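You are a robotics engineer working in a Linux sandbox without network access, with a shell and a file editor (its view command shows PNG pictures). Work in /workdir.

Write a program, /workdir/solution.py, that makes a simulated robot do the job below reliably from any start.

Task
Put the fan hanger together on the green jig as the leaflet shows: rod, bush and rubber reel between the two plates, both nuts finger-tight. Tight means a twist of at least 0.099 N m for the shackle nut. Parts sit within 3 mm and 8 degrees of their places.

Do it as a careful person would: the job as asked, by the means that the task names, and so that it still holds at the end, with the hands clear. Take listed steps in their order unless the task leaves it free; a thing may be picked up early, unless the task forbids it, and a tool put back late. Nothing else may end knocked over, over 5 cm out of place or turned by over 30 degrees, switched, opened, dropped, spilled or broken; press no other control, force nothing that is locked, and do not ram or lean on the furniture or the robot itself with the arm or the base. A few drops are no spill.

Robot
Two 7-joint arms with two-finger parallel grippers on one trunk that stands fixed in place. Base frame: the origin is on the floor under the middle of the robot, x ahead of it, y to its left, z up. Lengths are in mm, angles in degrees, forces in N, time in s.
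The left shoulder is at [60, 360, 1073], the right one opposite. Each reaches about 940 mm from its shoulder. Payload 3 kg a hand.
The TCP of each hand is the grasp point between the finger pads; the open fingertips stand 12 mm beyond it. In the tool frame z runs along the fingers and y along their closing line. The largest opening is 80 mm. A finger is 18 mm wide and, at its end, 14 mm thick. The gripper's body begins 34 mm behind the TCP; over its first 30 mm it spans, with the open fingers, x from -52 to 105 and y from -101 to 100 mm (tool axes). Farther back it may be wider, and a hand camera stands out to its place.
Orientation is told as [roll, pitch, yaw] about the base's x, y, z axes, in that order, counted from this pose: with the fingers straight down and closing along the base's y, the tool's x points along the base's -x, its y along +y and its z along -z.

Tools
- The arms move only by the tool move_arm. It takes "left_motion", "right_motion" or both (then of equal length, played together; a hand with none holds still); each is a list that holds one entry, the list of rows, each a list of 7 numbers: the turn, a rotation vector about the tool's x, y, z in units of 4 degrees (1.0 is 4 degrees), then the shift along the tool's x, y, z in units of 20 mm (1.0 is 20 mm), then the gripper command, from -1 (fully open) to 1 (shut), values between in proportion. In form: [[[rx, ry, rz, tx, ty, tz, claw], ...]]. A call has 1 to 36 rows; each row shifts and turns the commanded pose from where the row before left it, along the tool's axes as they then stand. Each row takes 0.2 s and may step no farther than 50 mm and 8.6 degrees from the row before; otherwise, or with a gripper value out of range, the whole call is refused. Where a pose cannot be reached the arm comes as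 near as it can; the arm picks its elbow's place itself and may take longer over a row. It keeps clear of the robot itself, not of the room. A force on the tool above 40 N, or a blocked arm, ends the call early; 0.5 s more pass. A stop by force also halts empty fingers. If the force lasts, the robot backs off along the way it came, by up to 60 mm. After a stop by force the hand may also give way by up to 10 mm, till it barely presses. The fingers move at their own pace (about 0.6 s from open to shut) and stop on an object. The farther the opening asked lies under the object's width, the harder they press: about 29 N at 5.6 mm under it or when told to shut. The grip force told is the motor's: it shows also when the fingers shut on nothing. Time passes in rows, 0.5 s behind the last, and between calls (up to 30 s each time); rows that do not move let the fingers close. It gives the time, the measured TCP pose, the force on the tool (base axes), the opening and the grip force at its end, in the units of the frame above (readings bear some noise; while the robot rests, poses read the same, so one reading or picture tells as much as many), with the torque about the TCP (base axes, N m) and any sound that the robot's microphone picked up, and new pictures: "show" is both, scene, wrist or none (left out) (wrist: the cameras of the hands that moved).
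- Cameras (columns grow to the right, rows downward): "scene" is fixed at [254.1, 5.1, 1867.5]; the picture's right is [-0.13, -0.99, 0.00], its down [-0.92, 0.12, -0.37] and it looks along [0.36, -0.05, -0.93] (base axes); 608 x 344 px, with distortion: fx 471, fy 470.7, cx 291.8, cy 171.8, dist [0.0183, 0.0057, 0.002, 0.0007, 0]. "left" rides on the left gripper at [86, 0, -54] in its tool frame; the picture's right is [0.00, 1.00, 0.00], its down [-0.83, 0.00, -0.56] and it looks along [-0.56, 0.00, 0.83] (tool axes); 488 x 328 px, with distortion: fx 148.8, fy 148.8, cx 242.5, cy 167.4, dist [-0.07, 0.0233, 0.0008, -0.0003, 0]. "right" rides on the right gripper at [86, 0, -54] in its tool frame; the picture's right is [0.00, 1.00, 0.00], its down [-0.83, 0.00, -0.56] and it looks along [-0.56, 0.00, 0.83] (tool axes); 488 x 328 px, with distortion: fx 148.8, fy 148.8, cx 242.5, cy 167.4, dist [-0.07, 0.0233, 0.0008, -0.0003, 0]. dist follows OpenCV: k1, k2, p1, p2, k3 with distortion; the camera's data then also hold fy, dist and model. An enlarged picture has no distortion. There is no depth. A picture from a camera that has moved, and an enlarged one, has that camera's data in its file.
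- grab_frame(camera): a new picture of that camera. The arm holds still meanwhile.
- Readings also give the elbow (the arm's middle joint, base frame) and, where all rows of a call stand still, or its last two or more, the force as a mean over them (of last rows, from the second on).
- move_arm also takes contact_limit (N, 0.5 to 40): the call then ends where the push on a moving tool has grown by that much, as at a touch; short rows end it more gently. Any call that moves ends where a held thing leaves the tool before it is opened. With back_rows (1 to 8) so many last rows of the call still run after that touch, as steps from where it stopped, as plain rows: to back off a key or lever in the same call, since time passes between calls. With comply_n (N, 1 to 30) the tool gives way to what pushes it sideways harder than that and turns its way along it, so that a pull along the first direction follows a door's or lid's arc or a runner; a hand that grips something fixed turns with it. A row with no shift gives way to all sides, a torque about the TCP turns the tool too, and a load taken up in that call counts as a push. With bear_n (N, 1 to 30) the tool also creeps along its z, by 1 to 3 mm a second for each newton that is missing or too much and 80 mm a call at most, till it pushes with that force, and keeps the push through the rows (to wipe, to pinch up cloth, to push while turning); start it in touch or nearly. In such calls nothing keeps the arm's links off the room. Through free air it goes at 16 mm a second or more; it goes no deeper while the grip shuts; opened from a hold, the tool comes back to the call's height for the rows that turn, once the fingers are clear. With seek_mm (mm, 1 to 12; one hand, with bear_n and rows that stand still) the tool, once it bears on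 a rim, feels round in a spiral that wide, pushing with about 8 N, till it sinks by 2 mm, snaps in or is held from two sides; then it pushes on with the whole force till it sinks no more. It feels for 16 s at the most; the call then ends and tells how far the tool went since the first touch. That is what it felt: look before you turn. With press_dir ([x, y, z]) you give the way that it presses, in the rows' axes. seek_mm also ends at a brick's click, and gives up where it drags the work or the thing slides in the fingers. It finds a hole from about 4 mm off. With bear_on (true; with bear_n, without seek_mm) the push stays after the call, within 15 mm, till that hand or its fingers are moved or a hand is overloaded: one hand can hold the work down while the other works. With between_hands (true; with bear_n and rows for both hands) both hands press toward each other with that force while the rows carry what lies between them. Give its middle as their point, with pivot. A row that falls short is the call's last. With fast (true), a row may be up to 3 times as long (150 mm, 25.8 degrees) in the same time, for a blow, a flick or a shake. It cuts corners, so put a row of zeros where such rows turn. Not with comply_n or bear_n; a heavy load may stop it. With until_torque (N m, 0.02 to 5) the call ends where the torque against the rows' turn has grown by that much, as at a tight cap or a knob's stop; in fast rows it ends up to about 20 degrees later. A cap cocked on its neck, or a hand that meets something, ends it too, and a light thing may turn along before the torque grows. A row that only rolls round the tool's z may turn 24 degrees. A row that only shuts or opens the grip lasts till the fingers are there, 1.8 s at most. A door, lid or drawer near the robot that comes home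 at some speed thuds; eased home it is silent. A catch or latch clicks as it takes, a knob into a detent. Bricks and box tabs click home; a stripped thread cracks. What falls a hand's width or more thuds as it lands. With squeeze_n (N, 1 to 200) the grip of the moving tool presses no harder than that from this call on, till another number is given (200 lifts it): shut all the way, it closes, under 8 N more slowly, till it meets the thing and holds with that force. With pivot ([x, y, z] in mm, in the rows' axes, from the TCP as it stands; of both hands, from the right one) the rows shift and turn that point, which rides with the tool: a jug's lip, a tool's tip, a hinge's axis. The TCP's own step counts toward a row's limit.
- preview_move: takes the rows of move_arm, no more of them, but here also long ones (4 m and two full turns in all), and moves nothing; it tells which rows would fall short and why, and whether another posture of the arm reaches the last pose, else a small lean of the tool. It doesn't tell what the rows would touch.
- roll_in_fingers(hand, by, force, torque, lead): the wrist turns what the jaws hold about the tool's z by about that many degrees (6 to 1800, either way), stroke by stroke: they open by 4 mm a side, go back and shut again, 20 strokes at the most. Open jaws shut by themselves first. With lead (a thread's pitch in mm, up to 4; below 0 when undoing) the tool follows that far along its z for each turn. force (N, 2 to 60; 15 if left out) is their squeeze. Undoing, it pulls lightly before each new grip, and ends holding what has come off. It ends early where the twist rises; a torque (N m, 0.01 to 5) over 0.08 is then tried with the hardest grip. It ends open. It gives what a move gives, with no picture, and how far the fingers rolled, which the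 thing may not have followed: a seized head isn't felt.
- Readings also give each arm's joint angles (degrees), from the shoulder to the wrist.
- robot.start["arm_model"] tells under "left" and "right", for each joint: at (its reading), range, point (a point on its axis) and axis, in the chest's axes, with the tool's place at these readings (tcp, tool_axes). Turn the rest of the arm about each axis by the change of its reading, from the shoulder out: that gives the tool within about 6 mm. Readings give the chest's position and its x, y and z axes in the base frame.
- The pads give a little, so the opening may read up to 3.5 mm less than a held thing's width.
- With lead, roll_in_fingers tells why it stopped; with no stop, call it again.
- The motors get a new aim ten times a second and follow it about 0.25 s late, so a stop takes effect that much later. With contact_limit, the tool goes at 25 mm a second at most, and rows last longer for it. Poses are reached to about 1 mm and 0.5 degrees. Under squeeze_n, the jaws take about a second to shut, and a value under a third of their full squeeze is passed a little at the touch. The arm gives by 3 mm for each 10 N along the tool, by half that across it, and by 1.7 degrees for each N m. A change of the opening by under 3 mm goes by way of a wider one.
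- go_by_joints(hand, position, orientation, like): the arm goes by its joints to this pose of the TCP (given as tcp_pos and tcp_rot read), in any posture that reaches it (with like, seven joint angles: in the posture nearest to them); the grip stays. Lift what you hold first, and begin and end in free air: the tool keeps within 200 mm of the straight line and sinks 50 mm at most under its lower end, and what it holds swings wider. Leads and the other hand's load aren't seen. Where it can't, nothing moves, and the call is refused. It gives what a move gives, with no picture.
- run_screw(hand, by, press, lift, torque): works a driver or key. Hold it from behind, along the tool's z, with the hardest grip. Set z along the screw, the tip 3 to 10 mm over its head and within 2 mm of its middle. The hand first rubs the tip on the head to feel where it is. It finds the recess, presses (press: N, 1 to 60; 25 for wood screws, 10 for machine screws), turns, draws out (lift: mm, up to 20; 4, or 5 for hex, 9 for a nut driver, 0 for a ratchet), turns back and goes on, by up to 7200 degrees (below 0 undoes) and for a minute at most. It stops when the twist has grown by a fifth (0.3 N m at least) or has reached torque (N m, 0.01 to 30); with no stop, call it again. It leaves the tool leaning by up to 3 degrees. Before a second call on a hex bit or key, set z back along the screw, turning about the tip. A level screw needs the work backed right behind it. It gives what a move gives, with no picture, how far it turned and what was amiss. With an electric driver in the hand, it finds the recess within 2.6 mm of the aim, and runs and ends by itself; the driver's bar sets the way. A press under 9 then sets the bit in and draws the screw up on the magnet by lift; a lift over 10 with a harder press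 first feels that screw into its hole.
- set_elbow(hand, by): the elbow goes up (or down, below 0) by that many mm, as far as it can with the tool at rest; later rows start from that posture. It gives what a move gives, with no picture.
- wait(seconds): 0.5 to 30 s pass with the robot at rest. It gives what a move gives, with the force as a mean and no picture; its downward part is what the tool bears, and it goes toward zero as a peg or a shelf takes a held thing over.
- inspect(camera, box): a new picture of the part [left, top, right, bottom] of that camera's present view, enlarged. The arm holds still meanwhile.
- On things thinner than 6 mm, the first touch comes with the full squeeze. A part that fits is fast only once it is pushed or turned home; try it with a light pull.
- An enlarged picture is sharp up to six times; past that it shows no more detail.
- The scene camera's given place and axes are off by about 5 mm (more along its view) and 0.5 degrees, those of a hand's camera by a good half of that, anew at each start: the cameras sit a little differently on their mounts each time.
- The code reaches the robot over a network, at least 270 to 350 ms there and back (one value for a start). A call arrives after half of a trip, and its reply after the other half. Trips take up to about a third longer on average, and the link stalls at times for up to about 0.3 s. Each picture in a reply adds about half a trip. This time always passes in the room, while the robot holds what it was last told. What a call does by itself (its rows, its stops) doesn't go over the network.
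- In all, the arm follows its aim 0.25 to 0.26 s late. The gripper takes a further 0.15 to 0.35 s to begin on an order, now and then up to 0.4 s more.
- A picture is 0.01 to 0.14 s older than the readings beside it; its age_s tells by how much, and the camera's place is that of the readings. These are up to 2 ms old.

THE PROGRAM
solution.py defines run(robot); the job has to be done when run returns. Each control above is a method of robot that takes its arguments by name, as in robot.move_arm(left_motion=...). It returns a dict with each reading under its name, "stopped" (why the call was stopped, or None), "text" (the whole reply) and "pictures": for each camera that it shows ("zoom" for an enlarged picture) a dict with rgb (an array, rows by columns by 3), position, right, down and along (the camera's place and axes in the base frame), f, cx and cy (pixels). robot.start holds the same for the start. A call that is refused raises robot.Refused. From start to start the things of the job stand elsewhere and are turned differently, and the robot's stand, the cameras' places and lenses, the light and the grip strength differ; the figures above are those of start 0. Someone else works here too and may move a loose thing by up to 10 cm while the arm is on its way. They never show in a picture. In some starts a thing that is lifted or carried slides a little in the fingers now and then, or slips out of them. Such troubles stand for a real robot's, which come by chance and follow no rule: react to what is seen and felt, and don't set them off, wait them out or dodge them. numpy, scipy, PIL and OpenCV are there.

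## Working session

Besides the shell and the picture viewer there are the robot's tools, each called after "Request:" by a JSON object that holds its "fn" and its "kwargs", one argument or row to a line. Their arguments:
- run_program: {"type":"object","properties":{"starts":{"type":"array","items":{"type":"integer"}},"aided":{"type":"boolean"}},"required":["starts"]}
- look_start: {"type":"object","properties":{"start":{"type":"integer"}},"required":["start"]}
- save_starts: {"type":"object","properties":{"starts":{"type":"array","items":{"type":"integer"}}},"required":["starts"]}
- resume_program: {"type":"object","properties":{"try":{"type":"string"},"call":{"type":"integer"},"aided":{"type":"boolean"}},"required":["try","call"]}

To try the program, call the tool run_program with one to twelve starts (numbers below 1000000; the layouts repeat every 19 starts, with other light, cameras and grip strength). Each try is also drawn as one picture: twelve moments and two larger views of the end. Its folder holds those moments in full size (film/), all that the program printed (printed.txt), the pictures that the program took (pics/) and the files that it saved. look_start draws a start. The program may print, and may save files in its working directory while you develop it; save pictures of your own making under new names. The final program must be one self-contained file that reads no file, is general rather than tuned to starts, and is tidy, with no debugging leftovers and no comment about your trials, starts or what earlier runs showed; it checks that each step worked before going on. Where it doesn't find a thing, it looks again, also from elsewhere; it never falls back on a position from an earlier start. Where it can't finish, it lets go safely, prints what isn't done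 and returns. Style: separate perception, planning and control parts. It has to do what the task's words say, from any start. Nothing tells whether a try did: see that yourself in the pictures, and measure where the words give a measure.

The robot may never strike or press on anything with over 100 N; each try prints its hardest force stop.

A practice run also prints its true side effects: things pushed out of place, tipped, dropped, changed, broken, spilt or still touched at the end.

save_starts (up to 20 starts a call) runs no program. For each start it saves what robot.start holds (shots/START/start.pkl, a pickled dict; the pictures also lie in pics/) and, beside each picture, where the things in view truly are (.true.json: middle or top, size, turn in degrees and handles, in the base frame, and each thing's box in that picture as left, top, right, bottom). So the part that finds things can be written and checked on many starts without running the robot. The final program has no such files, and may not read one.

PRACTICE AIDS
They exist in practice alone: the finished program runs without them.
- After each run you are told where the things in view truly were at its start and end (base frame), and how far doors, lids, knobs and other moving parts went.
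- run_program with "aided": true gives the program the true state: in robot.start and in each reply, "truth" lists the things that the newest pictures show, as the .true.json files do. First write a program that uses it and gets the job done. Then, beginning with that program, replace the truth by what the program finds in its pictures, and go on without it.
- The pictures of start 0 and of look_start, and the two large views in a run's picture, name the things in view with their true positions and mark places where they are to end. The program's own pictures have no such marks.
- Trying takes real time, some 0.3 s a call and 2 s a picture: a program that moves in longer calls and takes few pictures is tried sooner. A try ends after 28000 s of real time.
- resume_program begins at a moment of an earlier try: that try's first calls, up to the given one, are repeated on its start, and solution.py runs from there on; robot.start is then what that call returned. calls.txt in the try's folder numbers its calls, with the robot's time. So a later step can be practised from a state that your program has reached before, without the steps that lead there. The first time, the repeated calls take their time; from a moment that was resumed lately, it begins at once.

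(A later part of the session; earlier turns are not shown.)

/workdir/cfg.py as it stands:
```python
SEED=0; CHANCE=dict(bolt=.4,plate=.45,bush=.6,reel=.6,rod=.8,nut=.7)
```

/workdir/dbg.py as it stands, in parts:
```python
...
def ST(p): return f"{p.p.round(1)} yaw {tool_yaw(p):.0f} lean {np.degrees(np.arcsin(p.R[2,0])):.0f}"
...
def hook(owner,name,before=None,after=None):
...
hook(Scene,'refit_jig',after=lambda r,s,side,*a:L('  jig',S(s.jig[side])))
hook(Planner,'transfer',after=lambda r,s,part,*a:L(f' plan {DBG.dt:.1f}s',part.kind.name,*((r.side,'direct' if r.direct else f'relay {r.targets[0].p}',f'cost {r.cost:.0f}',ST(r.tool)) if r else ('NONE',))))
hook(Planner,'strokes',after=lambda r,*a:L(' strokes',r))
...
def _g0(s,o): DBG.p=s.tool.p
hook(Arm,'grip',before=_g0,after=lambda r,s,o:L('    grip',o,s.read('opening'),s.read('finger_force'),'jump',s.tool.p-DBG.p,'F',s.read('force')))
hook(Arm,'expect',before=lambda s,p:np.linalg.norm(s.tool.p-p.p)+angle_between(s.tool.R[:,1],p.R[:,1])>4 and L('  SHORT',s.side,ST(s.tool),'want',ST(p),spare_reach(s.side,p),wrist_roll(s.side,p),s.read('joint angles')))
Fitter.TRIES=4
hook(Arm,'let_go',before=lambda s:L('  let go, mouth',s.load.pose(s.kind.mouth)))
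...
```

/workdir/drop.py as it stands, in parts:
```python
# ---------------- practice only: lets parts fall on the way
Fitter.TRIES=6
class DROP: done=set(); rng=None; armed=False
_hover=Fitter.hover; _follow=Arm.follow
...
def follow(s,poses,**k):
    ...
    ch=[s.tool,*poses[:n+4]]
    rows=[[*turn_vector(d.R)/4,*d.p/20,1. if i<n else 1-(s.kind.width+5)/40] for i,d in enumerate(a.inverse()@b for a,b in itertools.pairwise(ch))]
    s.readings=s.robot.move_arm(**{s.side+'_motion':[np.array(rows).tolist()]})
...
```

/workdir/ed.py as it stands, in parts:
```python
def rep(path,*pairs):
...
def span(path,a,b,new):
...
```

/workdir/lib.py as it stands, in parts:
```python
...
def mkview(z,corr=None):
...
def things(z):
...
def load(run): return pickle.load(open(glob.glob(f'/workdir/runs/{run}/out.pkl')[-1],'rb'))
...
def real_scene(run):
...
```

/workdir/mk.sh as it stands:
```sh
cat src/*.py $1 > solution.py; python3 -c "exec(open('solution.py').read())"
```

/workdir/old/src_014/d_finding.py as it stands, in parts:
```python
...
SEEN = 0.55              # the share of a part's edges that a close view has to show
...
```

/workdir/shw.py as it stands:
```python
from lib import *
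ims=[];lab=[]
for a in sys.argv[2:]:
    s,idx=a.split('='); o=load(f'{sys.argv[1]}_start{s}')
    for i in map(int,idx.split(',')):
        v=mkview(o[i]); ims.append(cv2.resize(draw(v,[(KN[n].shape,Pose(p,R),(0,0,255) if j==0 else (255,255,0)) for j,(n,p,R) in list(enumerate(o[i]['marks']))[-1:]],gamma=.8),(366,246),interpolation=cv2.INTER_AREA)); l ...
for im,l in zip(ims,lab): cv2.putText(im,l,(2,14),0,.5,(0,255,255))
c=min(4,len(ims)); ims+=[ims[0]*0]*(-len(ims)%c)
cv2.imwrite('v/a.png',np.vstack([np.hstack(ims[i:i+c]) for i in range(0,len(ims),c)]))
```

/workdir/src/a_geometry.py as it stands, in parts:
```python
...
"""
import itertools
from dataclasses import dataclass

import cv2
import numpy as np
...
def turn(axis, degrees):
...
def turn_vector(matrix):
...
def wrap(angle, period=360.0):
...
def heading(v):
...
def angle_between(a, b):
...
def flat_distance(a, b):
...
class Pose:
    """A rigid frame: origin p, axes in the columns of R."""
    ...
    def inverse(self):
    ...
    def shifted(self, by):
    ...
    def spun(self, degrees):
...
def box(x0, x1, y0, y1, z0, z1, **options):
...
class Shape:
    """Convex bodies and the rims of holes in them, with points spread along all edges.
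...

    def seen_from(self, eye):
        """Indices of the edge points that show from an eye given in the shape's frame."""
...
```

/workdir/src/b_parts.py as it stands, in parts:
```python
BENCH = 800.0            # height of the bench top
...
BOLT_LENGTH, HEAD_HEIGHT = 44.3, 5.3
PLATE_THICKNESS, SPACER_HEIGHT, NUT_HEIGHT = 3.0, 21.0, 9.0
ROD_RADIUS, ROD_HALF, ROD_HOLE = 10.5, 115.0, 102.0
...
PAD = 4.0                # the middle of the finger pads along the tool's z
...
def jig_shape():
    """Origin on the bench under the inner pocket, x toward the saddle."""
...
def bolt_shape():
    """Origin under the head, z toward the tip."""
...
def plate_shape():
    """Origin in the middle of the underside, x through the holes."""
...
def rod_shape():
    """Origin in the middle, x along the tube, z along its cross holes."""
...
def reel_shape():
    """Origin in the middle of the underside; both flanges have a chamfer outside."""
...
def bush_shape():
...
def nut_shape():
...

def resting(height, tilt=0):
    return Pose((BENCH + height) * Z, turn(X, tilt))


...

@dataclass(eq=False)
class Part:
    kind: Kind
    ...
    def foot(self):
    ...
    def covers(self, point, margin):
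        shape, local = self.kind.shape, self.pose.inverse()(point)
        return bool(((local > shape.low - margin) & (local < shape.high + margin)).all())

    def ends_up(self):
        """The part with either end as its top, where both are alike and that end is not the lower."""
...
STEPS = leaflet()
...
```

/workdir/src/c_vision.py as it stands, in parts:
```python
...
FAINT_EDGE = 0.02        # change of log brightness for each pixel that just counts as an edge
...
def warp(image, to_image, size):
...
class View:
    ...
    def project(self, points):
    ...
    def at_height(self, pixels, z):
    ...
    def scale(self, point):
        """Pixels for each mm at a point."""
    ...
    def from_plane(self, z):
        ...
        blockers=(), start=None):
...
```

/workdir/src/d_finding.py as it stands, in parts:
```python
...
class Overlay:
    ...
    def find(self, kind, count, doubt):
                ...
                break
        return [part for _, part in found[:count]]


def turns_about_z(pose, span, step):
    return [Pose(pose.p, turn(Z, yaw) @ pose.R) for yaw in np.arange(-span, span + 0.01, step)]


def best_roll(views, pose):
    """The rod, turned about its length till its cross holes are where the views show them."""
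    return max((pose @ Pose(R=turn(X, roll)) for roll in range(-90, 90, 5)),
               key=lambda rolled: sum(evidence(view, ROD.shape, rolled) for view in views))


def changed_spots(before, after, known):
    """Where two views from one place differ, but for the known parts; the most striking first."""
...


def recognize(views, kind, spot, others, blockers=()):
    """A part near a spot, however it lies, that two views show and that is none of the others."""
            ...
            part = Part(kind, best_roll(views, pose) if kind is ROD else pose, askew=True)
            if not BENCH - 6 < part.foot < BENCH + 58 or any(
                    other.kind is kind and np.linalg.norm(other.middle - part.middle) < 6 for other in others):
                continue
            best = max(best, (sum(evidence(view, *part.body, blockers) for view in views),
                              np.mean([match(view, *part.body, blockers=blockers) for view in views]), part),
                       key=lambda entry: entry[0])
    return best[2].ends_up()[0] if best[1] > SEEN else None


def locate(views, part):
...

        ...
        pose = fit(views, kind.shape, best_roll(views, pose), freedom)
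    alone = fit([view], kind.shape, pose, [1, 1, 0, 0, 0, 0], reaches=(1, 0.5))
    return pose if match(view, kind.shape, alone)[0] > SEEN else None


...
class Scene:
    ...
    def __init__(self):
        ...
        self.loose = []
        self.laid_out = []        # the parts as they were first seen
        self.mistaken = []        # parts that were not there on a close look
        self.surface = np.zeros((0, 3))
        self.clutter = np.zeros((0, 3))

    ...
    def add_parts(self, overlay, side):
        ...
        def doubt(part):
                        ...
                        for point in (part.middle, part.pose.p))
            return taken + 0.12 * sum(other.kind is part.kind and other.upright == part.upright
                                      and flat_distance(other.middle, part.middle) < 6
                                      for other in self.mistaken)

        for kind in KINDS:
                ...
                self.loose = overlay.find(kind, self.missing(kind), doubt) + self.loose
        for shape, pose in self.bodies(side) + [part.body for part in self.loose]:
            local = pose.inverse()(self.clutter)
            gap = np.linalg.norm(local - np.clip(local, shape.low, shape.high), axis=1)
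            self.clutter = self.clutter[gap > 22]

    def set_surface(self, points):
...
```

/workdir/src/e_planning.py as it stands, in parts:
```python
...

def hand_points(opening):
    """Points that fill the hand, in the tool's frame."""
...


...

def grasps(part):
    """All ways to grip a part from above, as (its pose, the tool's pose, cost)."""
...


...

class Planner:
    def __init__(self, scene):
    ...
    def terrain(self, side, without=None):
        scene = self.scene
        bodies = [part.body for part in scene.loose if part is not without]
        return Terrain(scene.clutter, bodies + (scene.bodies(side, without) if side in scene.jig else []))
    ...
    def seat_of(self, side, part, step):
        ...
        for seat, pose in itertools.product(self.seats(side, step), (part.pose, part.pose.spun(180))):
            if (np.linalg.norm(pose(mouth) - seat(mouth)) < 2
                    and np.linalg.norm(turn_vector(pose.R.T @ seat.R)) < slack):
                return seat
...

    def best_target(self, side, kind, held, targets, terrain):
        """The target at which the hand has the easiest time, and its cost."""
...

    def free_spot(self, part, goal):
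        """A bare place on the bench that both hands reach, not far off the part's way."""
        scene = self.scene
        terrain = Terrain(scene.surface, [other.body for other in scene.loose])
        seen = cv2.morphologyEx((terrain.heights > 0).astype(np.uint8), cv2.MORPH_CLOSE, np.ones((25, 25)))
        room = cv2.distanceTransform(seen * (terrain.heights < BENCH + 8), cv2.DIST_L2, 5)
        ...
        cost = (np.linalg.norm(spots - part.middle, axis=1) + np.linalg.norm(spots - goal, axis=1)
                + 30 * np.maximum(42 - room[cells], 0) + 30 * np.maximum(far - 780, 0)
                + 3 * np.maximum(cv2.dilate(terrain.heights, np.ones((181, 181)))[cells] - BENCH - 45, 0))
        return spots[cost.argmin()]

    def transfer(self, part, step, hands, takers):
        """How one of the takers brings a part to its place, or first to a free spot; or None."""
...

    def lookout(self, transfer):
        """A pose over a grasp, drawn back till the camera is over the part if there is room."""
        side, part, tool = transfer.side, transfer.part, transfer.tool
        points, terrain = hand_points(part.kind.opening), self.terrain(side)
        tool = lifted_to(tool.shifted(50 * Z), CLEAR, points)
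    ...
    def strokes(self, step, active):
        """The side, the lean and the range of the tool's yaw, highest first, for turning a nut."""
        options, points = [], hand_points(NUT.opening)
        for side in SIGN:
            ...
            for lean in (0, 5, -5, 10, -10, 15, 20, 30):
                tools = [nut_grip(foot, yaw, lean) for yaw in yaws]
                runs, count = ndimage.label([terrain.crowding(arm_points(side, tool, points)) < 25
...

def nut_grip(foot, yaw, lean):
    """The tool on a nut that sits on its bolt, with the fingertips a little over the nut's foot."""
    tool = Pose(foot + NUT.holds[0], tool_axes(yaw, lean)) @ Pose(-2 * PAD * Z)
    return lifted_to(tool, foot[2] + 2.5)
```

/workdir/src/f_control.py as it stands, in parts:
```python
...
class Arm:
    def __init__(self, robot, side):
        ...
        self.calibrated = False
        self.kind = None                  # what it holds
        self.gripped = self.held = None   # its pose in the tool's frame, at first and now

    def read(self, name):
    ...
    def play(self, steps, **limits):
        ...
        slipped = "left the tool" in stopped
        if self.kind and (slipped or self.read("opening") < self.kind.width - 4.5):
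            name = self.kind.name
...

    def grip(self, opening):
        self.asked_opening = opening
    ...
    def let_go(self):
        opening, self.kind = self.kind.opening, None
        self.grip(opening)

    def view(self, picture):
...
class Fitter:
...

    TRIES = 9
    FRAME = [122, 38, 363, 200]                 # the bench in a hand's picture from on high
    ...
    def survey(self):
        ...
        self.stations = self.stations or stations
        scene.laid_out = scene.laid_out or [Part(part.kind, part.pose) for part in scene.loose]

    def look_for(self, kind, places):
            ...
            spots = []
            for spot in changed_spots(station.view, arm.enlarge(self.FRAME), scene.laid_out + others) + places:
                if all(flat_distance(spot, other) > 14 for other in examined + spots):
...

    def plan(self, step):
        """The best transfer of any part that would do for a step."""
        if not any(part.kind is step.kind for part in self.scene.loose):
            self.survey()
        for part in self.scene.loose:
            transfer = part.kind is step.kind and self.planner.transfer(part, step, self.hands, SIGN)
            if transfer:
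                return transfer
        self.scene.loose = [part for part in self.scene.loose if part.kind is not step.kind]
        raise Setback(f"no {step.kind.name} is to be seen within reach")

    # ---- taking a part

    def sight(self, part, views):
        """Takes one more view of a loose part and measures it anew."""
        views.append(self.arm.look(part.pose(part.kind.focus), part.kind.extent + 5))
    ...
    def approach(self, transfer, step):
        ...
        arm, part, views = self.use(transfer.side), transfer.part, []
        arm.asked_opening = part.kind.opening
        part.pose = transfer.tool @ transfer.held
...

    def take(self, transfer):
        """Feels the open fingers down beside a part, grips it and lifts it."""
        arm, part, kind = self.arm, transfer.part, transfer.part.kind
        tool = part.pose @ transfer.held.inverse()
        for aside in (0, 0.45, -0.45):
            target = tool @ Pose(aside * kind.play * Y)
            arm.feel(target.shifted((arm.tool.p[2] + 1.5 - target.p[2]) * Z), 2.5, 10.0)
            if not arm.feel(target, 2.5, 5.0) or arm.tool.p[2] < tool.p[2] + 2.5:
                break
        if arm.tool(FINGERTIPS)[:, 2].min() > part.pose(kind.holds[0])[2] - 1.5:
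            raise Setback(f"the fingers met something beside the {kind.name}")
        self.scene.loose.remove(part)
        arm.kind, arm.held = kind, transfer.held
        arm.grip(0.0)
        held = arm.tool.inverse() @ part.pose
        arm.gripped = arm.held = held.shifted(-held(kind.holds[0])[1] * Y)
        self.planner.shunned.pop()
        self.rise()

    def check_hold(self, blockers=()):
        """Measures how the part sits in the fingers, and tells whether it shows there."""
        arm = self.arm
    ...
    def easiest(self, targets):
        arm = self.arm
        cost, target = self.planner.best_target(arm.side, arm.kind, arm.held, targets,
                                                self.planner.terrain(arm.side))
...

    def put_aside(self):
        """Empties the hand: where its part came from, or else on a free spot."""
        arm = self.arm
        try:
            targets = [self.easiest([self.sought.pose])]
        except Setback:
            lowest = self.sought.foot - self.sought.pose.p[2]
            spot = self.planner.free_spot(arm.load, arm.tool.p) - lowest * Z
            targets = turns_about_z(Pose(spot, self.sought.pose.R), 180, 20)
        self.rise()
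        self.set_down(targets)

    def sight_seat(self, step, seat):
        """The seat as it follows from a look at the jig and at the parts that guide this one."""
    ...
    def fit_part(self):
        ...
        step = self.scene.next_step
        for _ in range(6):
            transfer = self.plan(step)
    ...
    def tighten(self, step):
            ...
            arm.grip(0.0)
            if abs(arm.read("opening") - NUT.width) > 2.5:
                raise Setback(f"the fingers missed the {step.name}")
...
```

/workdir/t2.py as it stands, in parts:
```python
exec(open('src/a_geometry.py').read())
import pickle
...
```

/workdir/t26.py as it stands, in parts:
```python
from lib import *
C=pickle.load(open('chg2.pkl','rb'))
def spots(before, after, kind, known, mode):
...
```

```bash
cd /workdir && cat > e9.py <<'E'
from ed import *
rep('src/a_geometry.py','import itertools\nfrom dataclasses import dataclass\n','import itertools\nfrom dataclasses import dataclass\nfrom functools import lru_cache\n')
span('src/b_parts.py','def resting(height','@dataclass(eq=False)\nclass Part','''def board_shape():
    """The board that the plates are laid out on, but for its rails. Origin between the plates."""
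    return Shape([box(-55, 55, -44.5, 51.5, 0, 6), box(-45, 45, 53.5, 86.5, 0, 16)], spacing=2)


def cradle_shape():
    """What the rod is laid out on. Origin on the bench under the rod's middle."""
    return Shape([box(-100, 100, -19, 19, 0, 6)], spacing=2,
                 rough=[box(x - 6, x + 6, -19, 19, 6, 24) for x in (-75, 75)])


def resting(height, tilt=0):
    return Pose((BENCH + height) * Z, turn(X, tilt))


@dataclass(frozen=True, eq=False)
class Grip:
    """How the pads go on a part."""
    hold: tuple               # the point between them
    width: float
    play: float = 6.5         # between the part and each open pad
    cost: float = 0.0
    swing: int = 0            # from the usual heading; at 90 they close on the part's ends
    slide: float = 0.0        # how far their middle stands beside the hold

    @property
    def opening(self):
        return self.width + 2 * self.play


def makeshifts(*grips):
    """From (hold, width, swing): narrow grips that just get a part away from what hems it in."""
    return tuple(Grip(hold, width, min(2.2, 40 - width / 2), 15 + abs(slide) + swing / 4, swing, slide)
                 for hold, width, swing in grips for slide in (0, 6, -6))


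@dataclass(frozen=True, eq=False)
class Kind:
    """A sort of thing: how it looks, how it may lie and how it is held."""
    name: str
    shape: Shape
    period: int = 360         # a turn about z that leaves it as it was
    rests: tuple = ()         # poses that it is laid out in, the usual one first
    tilts: tuple = ()         # how it may lie after a fall
    focus: tuple = (0, 0, 0)  # the point to look at
    extent: float = 0.0       # and how much around it
    likeness: float = 0.8     # the share of its edges that tells it from other things
    grips: tuple = ()
    makeshifts: tuple = ()
    sides: tuple = (0,)       # headings in its frame at which the hand's camera may stand
    overhang: float = -1.0    # how far the fingertips may reach under it
    settles: float = 30.0     # the tilt from which it safely falls back on its foot
    mouth: tuple = (0, 0, 0)  # the point that goes on or in first

    @property
    def middle(self):
        return (self.shape.low + self.shape.high) / 2

    @property
    def radius(self):
        return np.linalg.norm(self.shape.corners - self.middle, axis=1).max()

    @property
    def long(self):
        return self.period == 180


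ROUND = 15
JIG = jig_shape()
BOARD, CRADLE = Kind("board", board_shape()), Kind("cradle", cradle_shape())
BOLT = Kind("bolt", bolt_shape(), 60,
            rests=(resting(0), resting(4.5), resting(6.5, 94)), tilts=(0, 94, 80, 108, 65, 45, 25),
            focus=(0, 0, 20), extent=25, likeness=0.65,
            grips=(Grip((0, 0, 33), 7.9), Grip((0, 0, 36.5), 7.9, cost=3)),
            makeshifts=makeshifts(((0, 0, 2.6), 14, 0), ((0, 0, 22), 7.9, 0), ((0, 0, 38), 7.9, 0),
                                  ((0, 0, BOLT_LENGTH / 2), BOLT_LENGTH, 90)),
            sides=(0, 15, 30, 45), settles=8)
PLATE = Kind("plate", plate_shape(), 180,
             rests=(resting(16), resting(0)), tilts=(0, 10, 22, 36),
             focus=(0, 0, 1.5), extent=40, likeness=0.78,
             grips=(Grip((0, 0, 2.5), 26, 1.8),),
             makeshifts=makeshifts(*(((x, 0, 2.5), 26, 0) for x in (-26, -9, 9, 26)), ((0, 0, 2.5), 78, 90)),
             overhang=6)
BUSH = Kind("bush", bush_shape(), ROUND,
            rests=(resting(0), resting(4.5), resting(6, 90)), tilts=(0, 90, 68, 45, 22),
            focus=(0, 0, 10), extent=18, likeness=0.66,
            grips=(Grip((0, 0, 11), 12), Grip((0, 0, 15), 12, cost=3)),
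            makeshifts=makeshifts(((0, 0, 15), 12, 0), ((0, 0, 10.5), SPACER_HEIGHT, 90)),
            settles=16)
REEL = Kind("reel", reel_shape(), ROUND,
            rests=(resting(0), resting(4.5)), tilts=(0, 90, 15, 75, 30, 60, 45),
            focus=(0, 0, 10), extent=26, likeness=0.5,
            grips=(Grip((0, 0, 10), 39),),
            makeshifts=makeshifts(((0, 0, 12), 40, 0), ((0, 0, 10.5), SPACER_HEIGHT, 90)))
ROD = Kind("rod", rod_shape(), 180,
           rests=(resting(25.7), resting(ROD_RADIUS)), tilts=(0, 8),
           focus=(-85, 0, 5), extent=36, likeness=0.75,
           grips=(Grip((-22, 0, -1), 21, 5), Grip((-40, 0, -1), 21, 5, cost=3)),
           makeshifts=makeshifts(((0, 0, 0), 21, 0), ((-30, 0, 0), 21, 0), ((30, 0, 0), 21, 0)),
           sides=(180,), settles=0, mouth=(-ROD_HOLE, 0, -ROD_RADIUS))
NUT = Kind("nut", nut_shape(), 60,
           rests=(resting(0), resting(4.5)), tilts=(0, 90, 25, 55),
           focus=(0, 0, 5), extent=14, likeness=0.68,
           grips=(Grip((0, 0, 4.5), 13),),
           makeshifts=makeshifts(*(((0, 0, 4.5), 13, swing) for swing in (0, 20, 40)),
                                 ((0, 0, 4.5), NUT_HEIGHT, 90)))
NUT_GRIP = NUT.grips[0]
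KINDS = (ROD, PLATE, REEL, NUT, BUSH, BOLT)     # the easiest to tell first


''')

span('src/d_finding.py','def changed_spots(','def recognize(','''def changed_spots(before, after, kind, former, known):
    """Where a view shows sharp edges that an earlier one from its place did not; the likeliest first.

    New edges tell nothing where the known parts are, and little where parts have been taken away.
    """
    def sharpness(tone):
        return np.sqrt(sum(cv2.Sobel(tone, -1, *order, scale=1 / 8) ** 2 for order in ((1, 0), (0, 1))).mean(2))

    then = warp(before.tone, before.from_plane(BENCH + 5) @ np.linalg.inv(after.from_plane(BENCH + 5)), after.size)
    weights = cv2.erode(np.float32(then[..., 0] > 3), np.ones((9, 9)))
    for parts, weight in ((former, 0.25), (known, 0)):
        for shape, pose in (part.body for part in parts):
            cv2.fillConvexPoly(weights, cv2.convexHull(np.int32(after.project(pose(shape.corners)))), weight)
    fresh = np.clip(sharpness(after.tone) - 1.3 * cv2.dilate(sharpness(then), None) - FAINT_EDGE, 0, 0.1)
    size = kind.radius * after.scale(after.at_height(after.centre, BENCH))
    fresh = size ** 2 * cv2.GaussianBlur(fresh * cv2.erode(weights, np.ones((9, 9)), borderValue=0), (0, 0),
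                                         size / 2, borderType=cv2.BORDER_CONSTANT)
    peaks = np.argwhere((fresh == ndimage.maximum_filter(fresh, int(1.5 * size))) & (fresh > 0.6))
    return list(after.at_height(peaks[np.argsort(-fresh[tuple(peaks.T)])][:3, ::-1], BENCH + 10))


''')
rep('src/d_finding.py',
'''            if not BENCH - 6 < part.foot < BENCH + 58 or any(
                    other.kind is kind and np.linalg.norm(other.middle - part.middle) < 6 for other in others):
                continue
''','''            shown, whole = (sum(view.outline(*part.body, hiding)[3].sum() for view in views)
                            for hiding in (blockers, ()))
            if not BENCH - 6 < part.foot < BENCH + 58 or shown < 0.5 * whole or any(
                    other.kind is kind and np.linalg.norm(other.middle - part.middle) < 6 for other in others):
                continue
''',
'''if best[1] > SEEN else None''','''if best[1] > kind.likeness else None''',
'''    alone = fit([view], kind.shape, pose, [1, 1, 0, 0, 0, 0], reaches=(1, 0.5))
''','''    sunk = BENCH - Part(kind, pose).foot
    if sunk > 0.5:
        pose = fit(views, kind.shape, pose.shifted(sunk * Z), [9, 9, 0, 0, 0, spin])
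    alone = fit([view], kind.shape, pose, [1, 1, 0, 0, 0, 0], reaches=(1, 0.5))
''',
'''        self.laid_out = []        # the parts as they were first seen
''','''        self.laid_out = []        # the parts as they were first seen
        self.stands = []          # what they were laid out on
''',
'''            return taken + 0.12 * sum(other.kind is part.kind and other.upright == part.upright
                                      and flat_distance(other.middle, part.middle) < 6
                                      for other in self.mistaken)
''','''            afloat = (part.foot > BENCH + 3 and not part.kind.long
                      and not JIG.near(self.jig[side], part.pose.p, 6))
            return taken + afloat + 0.12 * sum(other.kind is part.kind and other.upright == part.upright
                                               and flat_distance(other.middle, part.middle) < 6
                                               for other in self.mistaken)
''',
'''        for shape, pose in self.bodies(side) + [part.body for part in self.loose]:
            local = pose.inverse()(self.clutter)
            gap = np.linalg.norm(local - np.clip(local, shape.low, shape.high), axis=1)
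            self.clutter = self.clutter[gap > 22]
''','''        self.laid_out = self.laid_out or [Part(part.kind, part.pose) for part in self.loose]
        self.stands = [*overlay.stand_under(self.laid_out, PLATE, BOARD, (-22.5, 22.5)),
                       *overlay.stand_under(self.laid_out, ROD, CRADLE, (0,))]
        for shape, pose in self.bodies(side) + [part.body for part in self.loose + self.stands]:
            self.clutter = self.clutter[~shape.near(pose, self.clutter, 22)]
''',
'''        return [part for _, part in found[:count]]

''','''        return [part for _, part in found[:count]]

    def stand_under(self, parts, kind, stand, offsets):
        """A list of the stand, if any, that the parts of a kind lie on, at one of some offsets."""
        stands = [Part(stand, Pose([*part.pose.p[:2], BENCH], part.pose.R).spun(end + yaw) @ Pose(offset * Y))
                  for part in parts if part.kind is kind
                  for end, yaw, offset in itertools.product((0, 180), (0, -4, 4), offsets)]
        ratings = [max(self.rate(candidate), self.rate(candidate)) for candidate in stands]
        return [stands[np.argmax(ratings)]] if max(ratings, default=0) > SEEN else []

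''')
rep('src/a_geometry.py','''    def seen_from(self, eye):''','''    def near(self, pose, points, margin):
        """For each point, whether it is within margin of the box around the shape."""
        local = pose.inverse()(points)
        return np.linalg.norm(local - np.clip(local, self.low, self.high), axis=-1) < margin

    def seen_from(self, eye):''')
rep('src/b_parts.py','''        shape, local = self.kind.shape, self.pose.inverse()(point)
        return bool(((local > shape.low - margin) & (local < shape.high + margin)).all())
''','''        return bool(self.kind.shape.near(self.pose, point, margin))
''')

P='src/e_planning.py'
rep(P,'def hand_points(opening):','@lru_cache\ndef hand_points(opening):')
span(P,'def grasps(part):','class Planner:','''def grasps(part, grip):
    """All ways to put a grip on a part from above, as (its pose, the tool's pose, cost)."""
    kind = part.kind
    if kind.long or (part.upright and grip.swing < 90):
        twins = [end.pose.spun(a) for end in part.ends_up() for a in range(0, 360, kind.period)]
        ways = [(pose, heading(pose.R[:, 0]) + side) for pose in twins for side in kind.sides]
    else:
        ways = [(end.pose, heading(end.pose.R[:, 2]) + side)
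                for end in part.ends_up() if not part.upright for side in (0, 180)]
    banks = range(-24, 25, 6) if part.askew and kind.long else [0]
    floor = max(part.foot - kind.overhang, BENCH + 0.7)
    tips = np.vstack([FINGERTIPS + s * (grip.opening / 2 + 5) * Y for s in (1, -1)])
    for (pose, camera), lean, bank in itertools.product(ways, LEANS, banks):
        yaw = camera + grip.swing + 180
        pads = Pose(pose(grip.hold) + grip.slide * turn(Z, yaw)[:, 0], tool_axes(yaw, lean, bank))
        skew = 0 if kind is ROD else abs(wrap(angle_between(pads.R[:, 1], pose.R[:, 2]), 90))
        lowest = lifted_to(pads @ Pose(-PAD * Z), floor, tips)
        for lift in (0, 3, 6) if part.askew else [0]:
            tool = lowest.shifted(lift * Z)
            shallow = max(tool.inverse()(pose(grip.hold))[2] - 10.3, 0)
            yield pose, tool, grip.cost + 2 * skew + lift + 20 * shallow


def resting_poses(kind, held, spot, upright, lying):
    """Poses in which a held part may be left on a spot.

    An upright one may lean about the closing line as far as it still settles on its foot.
    """
    if kind is ROD:
        return [spot.spun(a) @ Pose(R=turn(X, roll)) for a in (0, 180) for roll in range(-88, 89, 4)]
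    tilts = [0] if held.R[2, 2] < -0.75 or kind.long else np.linspace(-1, 1, 7) * kind.settles
    poses = [Pose(R=turn(held.R[1], tilt)) for tilt in tilts if upright]
    if lying:
        poses.append(Pose(kind.shape.high[0] * Z, turn(Y, 90) @ turn(Z, -heading(held.R[2]))) @ Pose(-kind.middle))
    return [spot.spun(a) @ pose for a in range(0, 360, 20) for pose in poses]


@dataclass
class Transfer:
    """Which hand takes a part and how, and the poses at which it may let go of it."""
    cost: float
    side: str
    part: Part
    grip: Grip
    tool: Pose
    held: Pose
    targets: list
    direct: bool = True


''')
rep(P,'''        bodies = [part.body for part in scene.loose if part is not without]''','''        bodies = [part.body for part in scene.loose + scene.stands if part is not without]''',
'''            if (np.linalg.norm(pose(mouth) - seat(mouth)) < 2
''','''            if (part.kind is step.kind and np.linalg.norm(pose(mouth) - seat(mouth)) < 2
''')
span(P,'    def best_target(','    def free_spot(','''    def best_target(self, side, kind, grip, held, targets, terrain):
        """The cost of the target at which the hand has the easiest time, and that target."""
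        points, to_tool, costs = hand_points(grip.opening), held.inverse(), []
        for target in targets:
            tool = target @ to_tool
            lifted = lifted_to(tool, Part(kind, target).foot + 1)
            costs.append(self.cost(side, lifted, points, terrain) + 0.8 * angle_between(target.R[:, 2], Z)
                         + 10 * max(lifted.p[2] - tool.p[2] - kind.overhang - 3, 0))
        return min(costs), targets[np.argmin(costs)]

    def best_transfer(self, part, grips, hands, targets_for, best=None):
        """The cheapest way to bring a part to a target. hands maps each side to its tool's pose."""
        options = [(grip, *grasp) for grip in grips for grasp in grasps(part, grip)]
        for side, now in hands.items():
            terrain = self.terrain(side, without=part)
            ways = [(cost + self.cost(side, tool, hand_points(grip.opening), terrain)
                     + 0.01 * (np.linalg.norm(tool.p - now.p) + np.linalg.norm(turn_vector(tool.R.T @ now.R))),
                     grip, pose, tool) for grip, pose, tool, cost in options if cost < cost_of(best)]
            for cost, grip, pose, tool in sorted(ways, key=lambda way: way[0])[:450]:
                if cost >= cost_of(best):
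                    break
                held = tool.inverse() @ pose
                targets = targets_for(side, held)
                cost += self.best_target(side, part.kind, grip, held, targets, terrain)[0]
                if cost < cost_of(best):
                    best = Transfer(cost, side, part, grip, tool, held, targets)
        return best

''')
rep(P,'''        """A bare place on the bench that both hands reach, not far off the part's way."""
        scene = self.scene
        terrain = Terrain(scene.surface, [other.body for other in scene.loose])
''','''        """A bare place on the bench that both hands reach, not far off the part's way; or its cradle."""
        scene = self.scene
        if part.kind is ROD:
            return next(first.pose for first in [*scene.laid_out, part] if first.kind is ROD)
        bodies = [other.body for other in scene.loose + scene.stands] + scene.bodies("left")
        terrain = Terrain(scene.surface, [(shape, pose.shifted(10 * Z)) for shape, pose in bodies])
''','''30 * np.maximum(42 - room[cells], 0) + 30''','''30 * np.maximum(max(42, part.kind.radius + 10) - room[cells], 0) + 30''',
'''        return spots[cost.argmin()]''','''        return Pose(spots[cost.argmin()])''',
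'''class Planner:''','''def cost_of(transfer):
    return transfer.cost if transfer else np.inf


class Planner:''')
span(P,'    def transfer(self','    def lookout(','''    def relay(self, part, spot, takers):
        """How one of the takers brings a part to a spot, and stands it up there if it can; or None."""
        kind, lies = part.kind, not (part.upright or part.kind.long)
        far = flat_distance(part.middle, spot.p) > 45
        relay = self.best_transfer(part, kind.grips, takers,
                                   lambda _, held: resting_poses(kind, held, spot, True, lies and far))
        if cost_of(relay) > 2 * RELAY_COST:
            relay = self.best_transfer(part, kind.makeshifts, takers,
                                       lambda _, held: resting_poses(kind, held, spot, not lies, lies), relay)
        return relay

    def transfer(self, part, step, hands, takers):
        """How one of the takers brings a part to a step's place, or else to a free spot; or None."""
        def to_seat(part, hands):
            return self.best_transfer(part, part.kind.grips, hands, lambda side, _: self.seats(side, step))

        takers, wanted = {side: hands[side] for side in takers}, part.kind is step.kind
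        direct = to_seat(part, takers) if wanted and part.upright else None
        if cost_of(direct) < RELAY_COST:
            return direct
        spot = self.free_spot(part, self.scene.jig["left"](step.place))
        relay = self.relay(part, spot, takers)
        if relay:
            relay.direct = False
            relay.cost += RELAY_COST + cost_of(to_seat(Part(part.kind, spot), hands)) if wanted else 0
        return relay if cost_of(relay) < cost_of(direct) else direct

''')
rep(P,'hand_points(part.kind.opening), self.terrain(side)','hand_points(transfer.grip.opening), self.terrain(side)',
'hand_points(NUT.opening)','hand_points(NUT_GRIP.opening)','NUT.holds[0]','NUT_GRIP.hold','tools = [nut_grip(','tools = [tool_on_nut(','def nut_grip(','def tool_on_nut(')

C='src/f_control.py'
s=open(C).read()
s=s.replace('arm.grip(','arm.set_jaws(').replace('self.grip(opening)','self.set_jaws(opening)').replace('def grip(self','def set_jaws(self').replace('NUT.opening','NUT_GRIP.opening').replace('NUT.width','NUT_GRIP.width').replace('nut_grip(','tool_on_nut(')
open(C,'w').write(s)
rep(C,'''        self.kind = None                  # what it holds
''','''        self.kind = self.grip = None      # what it holds, and how
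''','self.kind.width - 4.5','self.grip.width - 4.5',
'''        opening, self.kind = self.kind.opening, None
        self.set_jaws(opening)
''','''        self.kind = None
        self.set_jaws(self.grip.opening)
''','TRIES = 9','TRIES = 14',
'''        scene.laid_out = scene.laid_out or [Part(part.kind, part.pose) for part in scene.loose]
''','',
'''changed_spots(station.view, arm.enlarge(self.FRAME), scene.laid_out + others) + places:''','''changed_spots(station.view, arm.enlarge(self.FRAME), kind, scene.laid_out, others) + places:''',
'arm.asked_opening = part.kind.opening','arm.asked_opening = transfer.grip.opening',
'best_target(arm.side, arm.kind, arm.held, targets,','best_target(arm.side, arm.kind, arm.grip, arm.held, targets,')
span(C,'    def plan(self','    # ---- taking a part','''    def plan(self, step):
        """The transfer of a part that has fallen on a step's place, or else of one that would do for it."""
        scene = self.scene
        if not any(part.kind is step.kind for part in scene.loose):
            self.survey()
        place = scene.jig[self.arm.side](np.add(step.place, step.kind.mouth))
        for part in ([part for part in scene.loose if part.askew and part.covers(place, 11)]
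                     + [part for part in scene.loose if part.kind is step.kind]):
            transfer = self.planner.transfer(part, step, self.hands, SIGN)
            if transfer:
                return transfer
        scene.loose = [part for part in scene.loose if part.kind is not step.kind]
        raise Setback(f"no {step.kind.name} is to be seen within reach")

''')
span(C,'    def take(self','    def check_hold(','''    def take(self, transfer):
        """Feels the open fingers down beside a part, grips it and lifts it."""
        arm, part, grip = self.arm, transfer.part, transfer.grip
        tool = part.pose @ transfer.held.inverse()
        spare = max(part.pose(grip.hold)[2] - 1.5 - tool(FINGERTIPS)[:, 2].min(), 1.0)
        for aside in (0, 0.45, -0.45):
            target = tool @ Pose(aside * grip.play * Y)
            arm.feel(target.shifted((arm.tool.p[2] + 1.5 - target.p[2]) * Z), 2.5, 10.0)
            if not arm.feel(target, 2.5, 5.0) or arm.tool.p[2] < tool.p[2] + min(spare, 2.5):
                break
        if arm.tool.p[2] > tool.p[2] + spare:
            raise Setback(f"the fingers met something beside the {part.kind.name}")
        self.scene.loose.remove(part)
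        arm.kind, arm.grip, arm.held = part.kind, grip, transfer.held
        arm.set_jaws(0.0)
        held = arm.tool.inverse() @ part.pose
        arm.gripped = arm.held = held.shifted(-held(grip.hold)[1] * Y)
        self.planner.shunned.pop()
        self.rise()

''')
span(C,'    def put_aside(self','    def sight_seat(','''    def put_aside(self):
        """Empties the hand: where its part stood before, or else on a free spot."""
        arm, part = self.arm, self.sought
        self.rise()
        spot = self.planner.free_spot(arm.load, arm.tool.p)
        lying = not (part.upright or part.kind.long)
        targets = resting_poses(arm.kind, arm.held, spot, not lying, lying)
        self.set_down(targets if part.askew else [part.pose, *targets])

''')
rep(C,'for _ in range(6):','for _ in range(8):')
rep('dbg.py',"hook(Arm,'grip',","hook(Arm,'set_jaws',","Fitter.TRIES=4","Fitter.TRIES=8","f'cost {r.cost:.0f}',ST(r.tool))","f'cost {r.cost:.0f}',ST(r.tool),'' if r.grip in part.kind.grips else (r.grip.hold,r.grip.swing,r.grip.slide))")
rep('drop.py','s.kind.width+5','min(s.grip.width+5,80)','Fitter.TRIES=6\n','')
E
python3 e9.py && sh mk.sh && export OMP_NUM_THREADS=1 OPENBLAS_NUM_THREADS=1; python3 t27.py $(cat R1.txt) > p1.txt & python3 t27.py $(cat R2.txt) > p2.txt; wait; cat p1.txt p2.txt
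```

```text
017_start0 l4/0 l5/0 l27/0 l20/0 l50/38 l7/0 l18/0 l12/0 l12/0 5s [('board', 0.92), ('cradle', 0.81)]
017_start2 l6/0 l7/0 l24/0 r17/0 r7/0 l7/0 l22/0 l14/0 l18/0 7s [('board', 0.83), ('cradle', 0.81)]
017_start7 lR81/-20 l4/0 l27/0 r17/0 r31/-23 l8/0 l18/0 l13/0 l12/0 10s [('board', 0.87), ('cradle', 0.81)]
017_start9 r6/0 l7/0 l24/0 r16/0 r5/0 l8/0 l22/0 l13/0 l20/0 7s [('board', 0.87), ('cradle', 0.83)]
017_start14 l6/0 l6/0 l28/0 l29/-10 rR42/0 l21/0 l19/0 l18/0 l12/0 10s [('board', 0.89), ('cradle', 0.81)]
018_start1 l6/0 l6/0 l28/0 r17/0 r32/30 l8/0 l19/0 l13/0 l12/0 7s [('board', 0.84), ('cradle', 0.77)]
018_start3 l4/0 l7/0 l24/0 r37/-20 r7/0 l7/0 l22/0 l12/0 l12/0 9s [('board', 0.84), ('cradle', 0.82)]
018_start4 r14/-10 l27/-23 r42/-20 r31/-10 r19/-10 r11/0 l36/-23 r20/-10 r17/0 11s [('board', 0.89), ('cradle', 0.78)]
018_start5 l21/-20 l14/-10 l26/0 l32/10 rR43/0 r23/10 l24/0 l13/0 l21/-10 7s [('board', 0.88), ('cradle', 0.81)]
018_start6 l4/0 l4/0 l28/0 r17/0 r32/30 l8/0 l19/0 l16/0 l13/0 9s [('board', 0.87), ('cradle', 0.82)]
018_start8 l7/0 l30/30 l26/0 l39/-20 r37/-23 r22/10 l25/0 l13/0 l16/0 9s [('board', 0.87), ('cradle', 0.79)]
018_start10 l7/0 r7/0 l25/0 r24/0 r25/10 r16/0 l23/0 l13/0 l19/0 5s [('board', 0.86), ('cradle', 0.8)]
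018_start11 l5/0 l6/0 l25/0 l36/-20 l17/-10 l21/0 l23/0 l13/0 l18/0 8s [('board', 0.9), ('cradle', 0.8)]
018_start12 r5/0 r7/0 l26/0 r19/0 r9/0 r11/0 l24/0 l38/-10 r21/-10 5s [('board', 0.87), ('cradle', 0.82)]
018_start13 l5/0 l5/0 l24/0 l20/0 r22/-10 l7/0 l22/0 l12/0 l20/0 5s [('board', 0.88), ('cradle', 0.81)]
018_start15 l6/0 l6/0 l27/0 r18/0 r38/38 l7/0 l18/0 l13/0 r13/0 6s [('board', 0.85), ('cradle', 0.82)]
018_start18 l4/0 l5/0 l27/0 l20/0 r26/10 l6/0 l18/0 l12/0 l18/0 11s [('board', 0.9), ('cradle', 0.8)]
```

```bash
cd /workdir && cat > t28.py <<'E'
from lib import *
for run in sys.argv[1:]:
    run='019_start'+run; sc,ov=real_scene(run); o=load(run); base=list(sc.loose); done=[]
    for i,z in enumerate(o):
        if 'rec' not in z or not z['marks']: continue
        n,p,R=z['marks'][-1]; part=Part(KN[n],Pose(p,R),True)
        if any(np.linalg.norm(part.middle-d)<5 for d in done): continue
        done.append(part.middle)
        true=min([np.linalg.norm(x['centre']-part.middle) for x in things(z) if x['name'].endswith(n)]+[99])<4
        sc.fitted={next(s for s in STEPS if s.name==n):Pose(*p) for n,p in z['fitted'].items()}
        T={x['name']+str(np.round(x['centre'])):x for zz in o[i-6:i+1] for x in things(zz)}
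        sc.loose=[q for q in base if any(np.linalg.norm(x['centre']-q.middle)<4 for x in T.values())]
        t=time.time(); r=recognize([mkview(o[z['rec'][0]]),mkview(z)],part.kind,z['rec'][2],sc.loose+sc.assembly(z['hand']),sc.bodies(z['hand']))
        print(run[-3:],i,n,'true' if true else 'FALSE','rec',bool(r),f'{time.time()-t:.0f}s',end=' ')
        if not true: print(); continue
        sc.loose.append(part); pl=Planner(sc); hands={h:Pose([390,480*SIGN[h],1100],DOWN) for h in SIGN}; t=time.time()
        r=pl.transfer(part,sc.next_step,hands,SIGN); J=sc.jig['left'].inverse()
        print(J(part.middle).round(),f'tilt {part.tilt:.0f} {time.time()-t:.0f}s',*((r.side,'direct' if r.direct else f'relay {J(r.targets[0].p).round()[:2]}',f'{r.cost:.0f}',ST(r.tool),'' if r.grip in part.kind.grips else (r.grip.hold,r.grip.swing,r.grip.slide),f'pick {pl.cost(r.side,r.tool,hand_points(r.grip.opening),pl.terrain(r.side,part)):.0f}') if r else ['NONE']),flush=True)
E
export OMP_NUM_THREADS=1 OPENBLAS_NUM_THREADS=1; python3 t28.py 100 101 102 103 104 109 > p1.txt 2>&1 & python3 t28.py 105 106 107 108 > p2.txt 2>&1; wait; cat p1.txt p2.txt | sed -E 's/  +/ /g; s/\. / /g'
```

```text
Still running in the background as job /tmp/bash_jobs.1000/f897cfb3e2e1 (pid 5672).
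```

```bash
cat /tmp/bash_jobs.1000/f897cfb3e2e1/stdout
```

```text
100 61 reel true rec True 23s [109 9 16.] tilt 0 2s left direct 27 yaw -49 lean -20 pick 9
100 76 rod true rec True 29s [105 -8 15.] tilt 7 1s left direct 20 yaw -49 lean 0 pick 4
100 91 plate FALSE rec False 19s 
101 38 bolt FALSE rec False 15s 
101 47 bolt true rec True 17s [-98 -69 4.] tilt 94 7s left relay [-146 -118.] 118 yaw -101 lean 0 pick 8
101 87 reel true rec True 22s [152 -41 19.] tilt 89 11s right relay [ 86 -142.] 123 yaw -12 lean 0 pick 12
101 118 rod true rec True 26s [102 -10 25.] tilt 8 1s left direct 11 yaw -80 lean 0 pick 2
102 44 bolt true rec True 15s [-91 -26 22.] tilt 0 1s left direct 6 yaw -4 lean 0 pick 1
102 78 rod true rec True 27s [99 17 18.] tilt 14 1s left direct 17 yaw -65 lean 0 pick 2
102 93 plate true rec True 21s [-96 21 1.] tilt 3 5s left relay [ 15 -86.] 83 yaw -4 lean 0 ((-26, 0, 2.5), 0, 0) pick 10
103 32 bolt true rec True 15s [-72 -1 34.] tilt 0 1s left direct 10 yaw -83 lean 0 pick 3
103 52 plate true rec True 19s [-32 -44 1.] tilt 1 3s left relay [ -31 -106.] 110 yaw -178 lean 0 ((0, 0, 2.5), 90, 6) pick 6
103 60 bolt true rec True 15s [-59 -17 15.] tilt 90 4s left relay [-31 -98.] 84 yaw -200 lean 45 pick 21
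103 70 bolt true rec True 17s [-2 18 15.] tilt 90 6s left relay [ -7 -74.] 130 yaw 0 lean -10 pick 14
104 33 bolt true rec True 15s [ 34 -23 9.] tilt 85 5s right relay [-137 -66.] 175 yaw 67 lean 0 ((0, 0, 22.15), 90, 0) pick 11
109 40 bolt true rec True 12s [-24 -0 17.] tilt 93 5s left relay [ 115 -153.] 125 yaw -101 lean 0 pick 12
109 48 bolt true rec True 12s [68 10 10.] tilt 94 3s left relay [ 115 -153.] 139 yaw -98 lean -10 pick 24
109 70 bolt true rec True 13s [ 144 -151 5.] tilt 96 5s right relay [ 211 -145.] 114 yaw 87 lean 0 pick 0
109 93 plate true rec True 16s [-74 -49 1.] tilt 1 2s left relay [ 115 -153.] 91 yaw -81 lean 0 ((26, 0, 2.5), 0, 0) pick 4
105 32 bolt true rec True 15s [-71 -1 15.] tilt 90 5s left relay [ -82 -112.] 83 yaw -87 lean -20 pick 17
105 67 reel true rec True 22s [231 -28 19.] tilt 90 8s right relay [ 134 -147.] 144 yaw -73 lean 0 ((0, 0, 12), 0, 6) pick 11
105 86 rod true rec True 28s [ 92 -46 19.] tilt 9 1s left direct 16 yaw -133 lean 0 pick 4
105 110 nut true rec True 5s [-77 -22 17.] tilt 1 1s left direct 28 yaw -71 lean 0 pick 12
105 141 nut FALSE rec False 5s 
105 153 nut FALSE rec False 5s 
105 164 nut true rec True 6s [-122 -110 3.] tilt 0 0s left direct 12 yaw -8 lean 0 pick 1
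105 175 nut FALSE rec False 5s 
106 33 bolt true rec True 17s [-30 -83 5.] tilt 94 6s left relay [ -30 -138.] 112 yaw -81 lean 0 pick 0
106 56 bolt true rec True 15s [-33 7 34.] tilt 0 1s left direct 11 yaw -71 lean 0 pick 4
106 71 plate true rec True 19s [-26 -0 14.] tilt 0 1s left direct 32 yaw -90 lean 0 pick 10
106 90 reel true rec True 20s [-52 0 26.] tilt 0 1s left direct 12 yaw -94 lean 0 pick 2
106 103 rod true rec True 27s [119 -46 8.] tilt 36 2s left relay [133 -99.] 80 yaw -83 lean -10 pick 9
106 125 plate true rec True 18s [-140 -59 6.] tilt 11 4s left relay [ -30 -138.] 89 yaw -31 lean 20 ((26, 0, 2.5), 0, 0) pick 16
107 53 bush true rec True 6s [ 151 -140 5.] tilt 89 11s right relay [ 44 -136.] 89 yaw 25 lean -23 pick 7
107 63 bush true rec True 6s [ 45 -154 5.] tilt 89 11s right relay [-84 -96.] 88 yaw 3 lean -23 pick 8
107 80 reel true rec True 21s [242 12 10.] tilt 0 0s right direct 22 yaw -34 lean 0 pick 14
107 95 rod true rec True 26s [103 1 25.] tilt 4 1s right direct 14 yaw 90 lean 0 pick 2
107 118 nut true rec True 5s [-30 -57 4.] tilt 1 1s right direct 49 yaw 49 lean -10 pick 33
107 149 nut true rec True 5s [ 4 -39 4.] tilt 0 2s right relay [ 12 -136.] 97 yaw -14 lean -10 ((0, 0, 4.5), 0, -6) pick 12
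107 158 nut FALSE rec False 4s 
107 166 nut FALSE rec False 4s 
108 37 bolt true rec True 15s [-92 -26 22.] tilt 0 1s left direct 6 yaw -23 lean 0 pick 0
108 67 bush true rec True 5s [271 -76 8.] tilt 2 11s left direct 33 yaw -2 lean 0 pick 13
108 78 bush FALSE rec False 5s 
108 91 bush FALSE rec False 5s 
108 102 bush FALSE rec True 5s 
108 113 bush FALSE rec True 6s 
```

```bash
cd /workdir && grep -h "recognize" runs/019_start108/log.txt | grep -v NONE | sed -E 's/  +/ /g' | cut -c1-200; python3 shw.py 019 108=67,102,113
```

```text
[70 156s p37] recognize 14s bolt [666. 190. 810.] [664.08 190.8 800. ][0.3 -0.2 6.7] tilt 0 [0.75, 0.7] truth-est [-0. -0.7 -0.2] yaw -52.0 tilt 0
[146 327s p67] recognize 5s bush [613. -170. 825.] [613.42 -172.07 797.39][0.2 -2. -2.2] tilt 2 [0.83, 0.83] truth-est [-1. -0.9 2.1] yaw -84.0 tilt 0
[171 403s p78] recognize 5s bush [541. 293. 810.] [514.81 276.76 801.18][84.9 2. 179.9] tilt 85 [0.63, 0.49] truth-est [243.2 -150.2 3.9] yaw -90.0 tilt 90
[188 447s p91] recognize 4s bush [515. 287. 802.] [508.51 282.56 806.17][88.2 -0.4 90.1] tilt 88 [0.52, 0.67] truth-est [239. -145.6 -0.5] yaw -90.0 tilt 90
[203 500s p102] recognize 5s bush [724. 169. 810.] [711.3 160.35 807.41][-87.5 4.6 1.7] tilt 87 [0.59, 0.65] truth-est [47. -33.8 -1.9] yaw -90.0 tilt 90
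[218 540s p113] recognize 6s bush [541. 293. 810.] [541.88 314.78 812.96][-86.9 10.7 -90.4] tilt 87 [0.44, 0.59] truth-est [205.6 -177.6 -7.5] yaw -90.0 tilt 90
```

View /workdir/v/a.png

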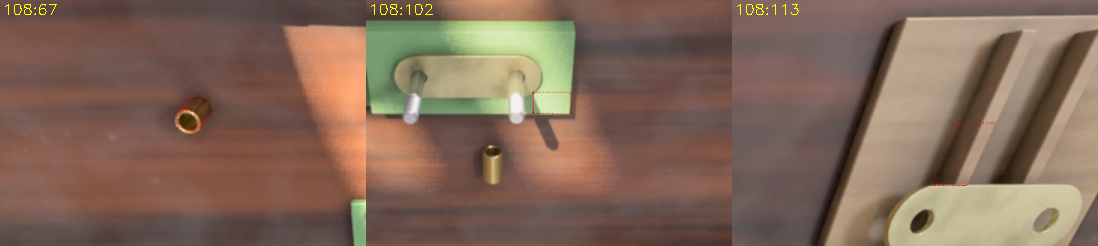

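```bash
cd /workdir && cat > t29.py <<'E'
from lib import *
o=load('019_start108')
for i in (102,113):
    z=o[i]; J=Pose(*z['state'][z['hand']]); vs=[mkview(o[z['rec'][0]]),mkview(z)]
    r=recognize(vs,BUSH,z['rec'][2],[],[(JIG,J)]); print(r and (J.inverse()(r.middle),[match(v,*r.body) for v in vs]))
C=pickle.load(open('chg2.pkl','rb')); res=[]
for c in C:
    a,b=mkview(c['a']),mkview(c['b']); k=KN[c['kind']]
    sp=changed_spots(a,b,k,*[[Part(KN[n],Pose(p,R)) for n,p,R in c[w]] for w in ('laid','fitted')])
    r=[j for j,s in enumerate(sp) if min(flat_distance(s,b.at_height(b.project(t),BENCH+10)) for t in c['true'])<10+.6*k.radius]
    res.append(f"{c['kind'][:2]}{r[0] if r else '-'}/{len(sp)}")
print(*res)
E
python3 t29.py
```

```text
(array([-72.57,  21.04,   8.06]), [array([0.43]), array([0.39])])
(array([-215.96, -137.82,   13.55]), [array([0.33]), array([0.6])])
re0/1 ro0/1 pl0/3 pl0/3 bo0/3 bo0/3 re1/3 re0/3 ro0/2 bo0/1 ro0/3 pl0/3 pl0/3 bo0/1 pl0/3 bo0/3 bo0/1 bo0/1 bo0/1 re0/1 ro-/1 nu0/3 nu0/2 nu0/2 nu0/2 nu0/3 bo0/2 bo0/2 pl0/2 ro0/2 pl0/3 bu0/3 bu0/1 re0/1 ro0/1 nu0/1 nu0/1 nu0/1 bo0/2 bu0/3 bu0/3 bu0/3 bo0/1 bo0/1 bo0/1 pl0/3
```

```bash
cd /workdir && cat > t29.py <<'E'
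from lib import *
o=load('019_start108')
for i in (102,113):
    z=o[i]; J=Pose(*z['state'][z['hand']]); vs=[mkview(o[z['rec'][0]]),mkview(z)]
    r=recognize(vs,BUSH,z['rec'][2],[],[(JIG,J)])
    for e in r.ends_up(): print(e.tilt,[(match(v,*e.body,blockers=[(JIG,J)]),v.outline(*e.body,[(JIG,J)])[3].sum(),v.project(e.middle)) for v in vs])
E
python3 t29.py; grep -n "likeness" src/d_finding.py
```

```text
87.87316832540104 [(array([0.59]), np.float64(81.62894606179566), array([249.04, 137.82])), (array([0.58]), np.float64(51.53037669229601), array([246.93, 136.07]))]
92.12683167459896 [(array([0.61]), np.float64(89.00552028692817), array([249.04, 137.82])), (array([0.73]), np.float64(55.85242115281931), array([246.93, 136.07]))]
87.68168255858565 [(array([0.33]), np.float64(76.29897021694765), array([304.55, 217.05])), (array([0.6]), np.float64(106.69087454664556), array([306.74, 205.25]))]
92.31831744141435 [(array([0.61]), np.float64(88.39006541355376), array([304.55, 217.05])), (array([0.74]), np.float64(118.72810176606336), array([306.74, 205.25]))]
41:            to_plane, likeness = np.linalg.inv(view.from_plane(z)), []
45:                likeness.append(2 * (mean(grey * other) - level * other_level)
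47:            best_two = (sum(likeness) - np.min(likeness, axis=0)) / 2
203:    return best[2].ends_up()[0] if best[1] > kind.likeness else None
```

```bash
cd /workdir && sed -i 's/extent=18, likeness=0.66/extent=18, likeness=0.72/' src/b_parts.py && echo "SEED=0; CHANCE=dict(bolt=.25,plate=.5,bush=.45,reel=.35,rod=.2,nut=.4)" > cfg.py && sh mk.sh "dbg.py drop.py cfg.py"
```

```text
(no output)
```

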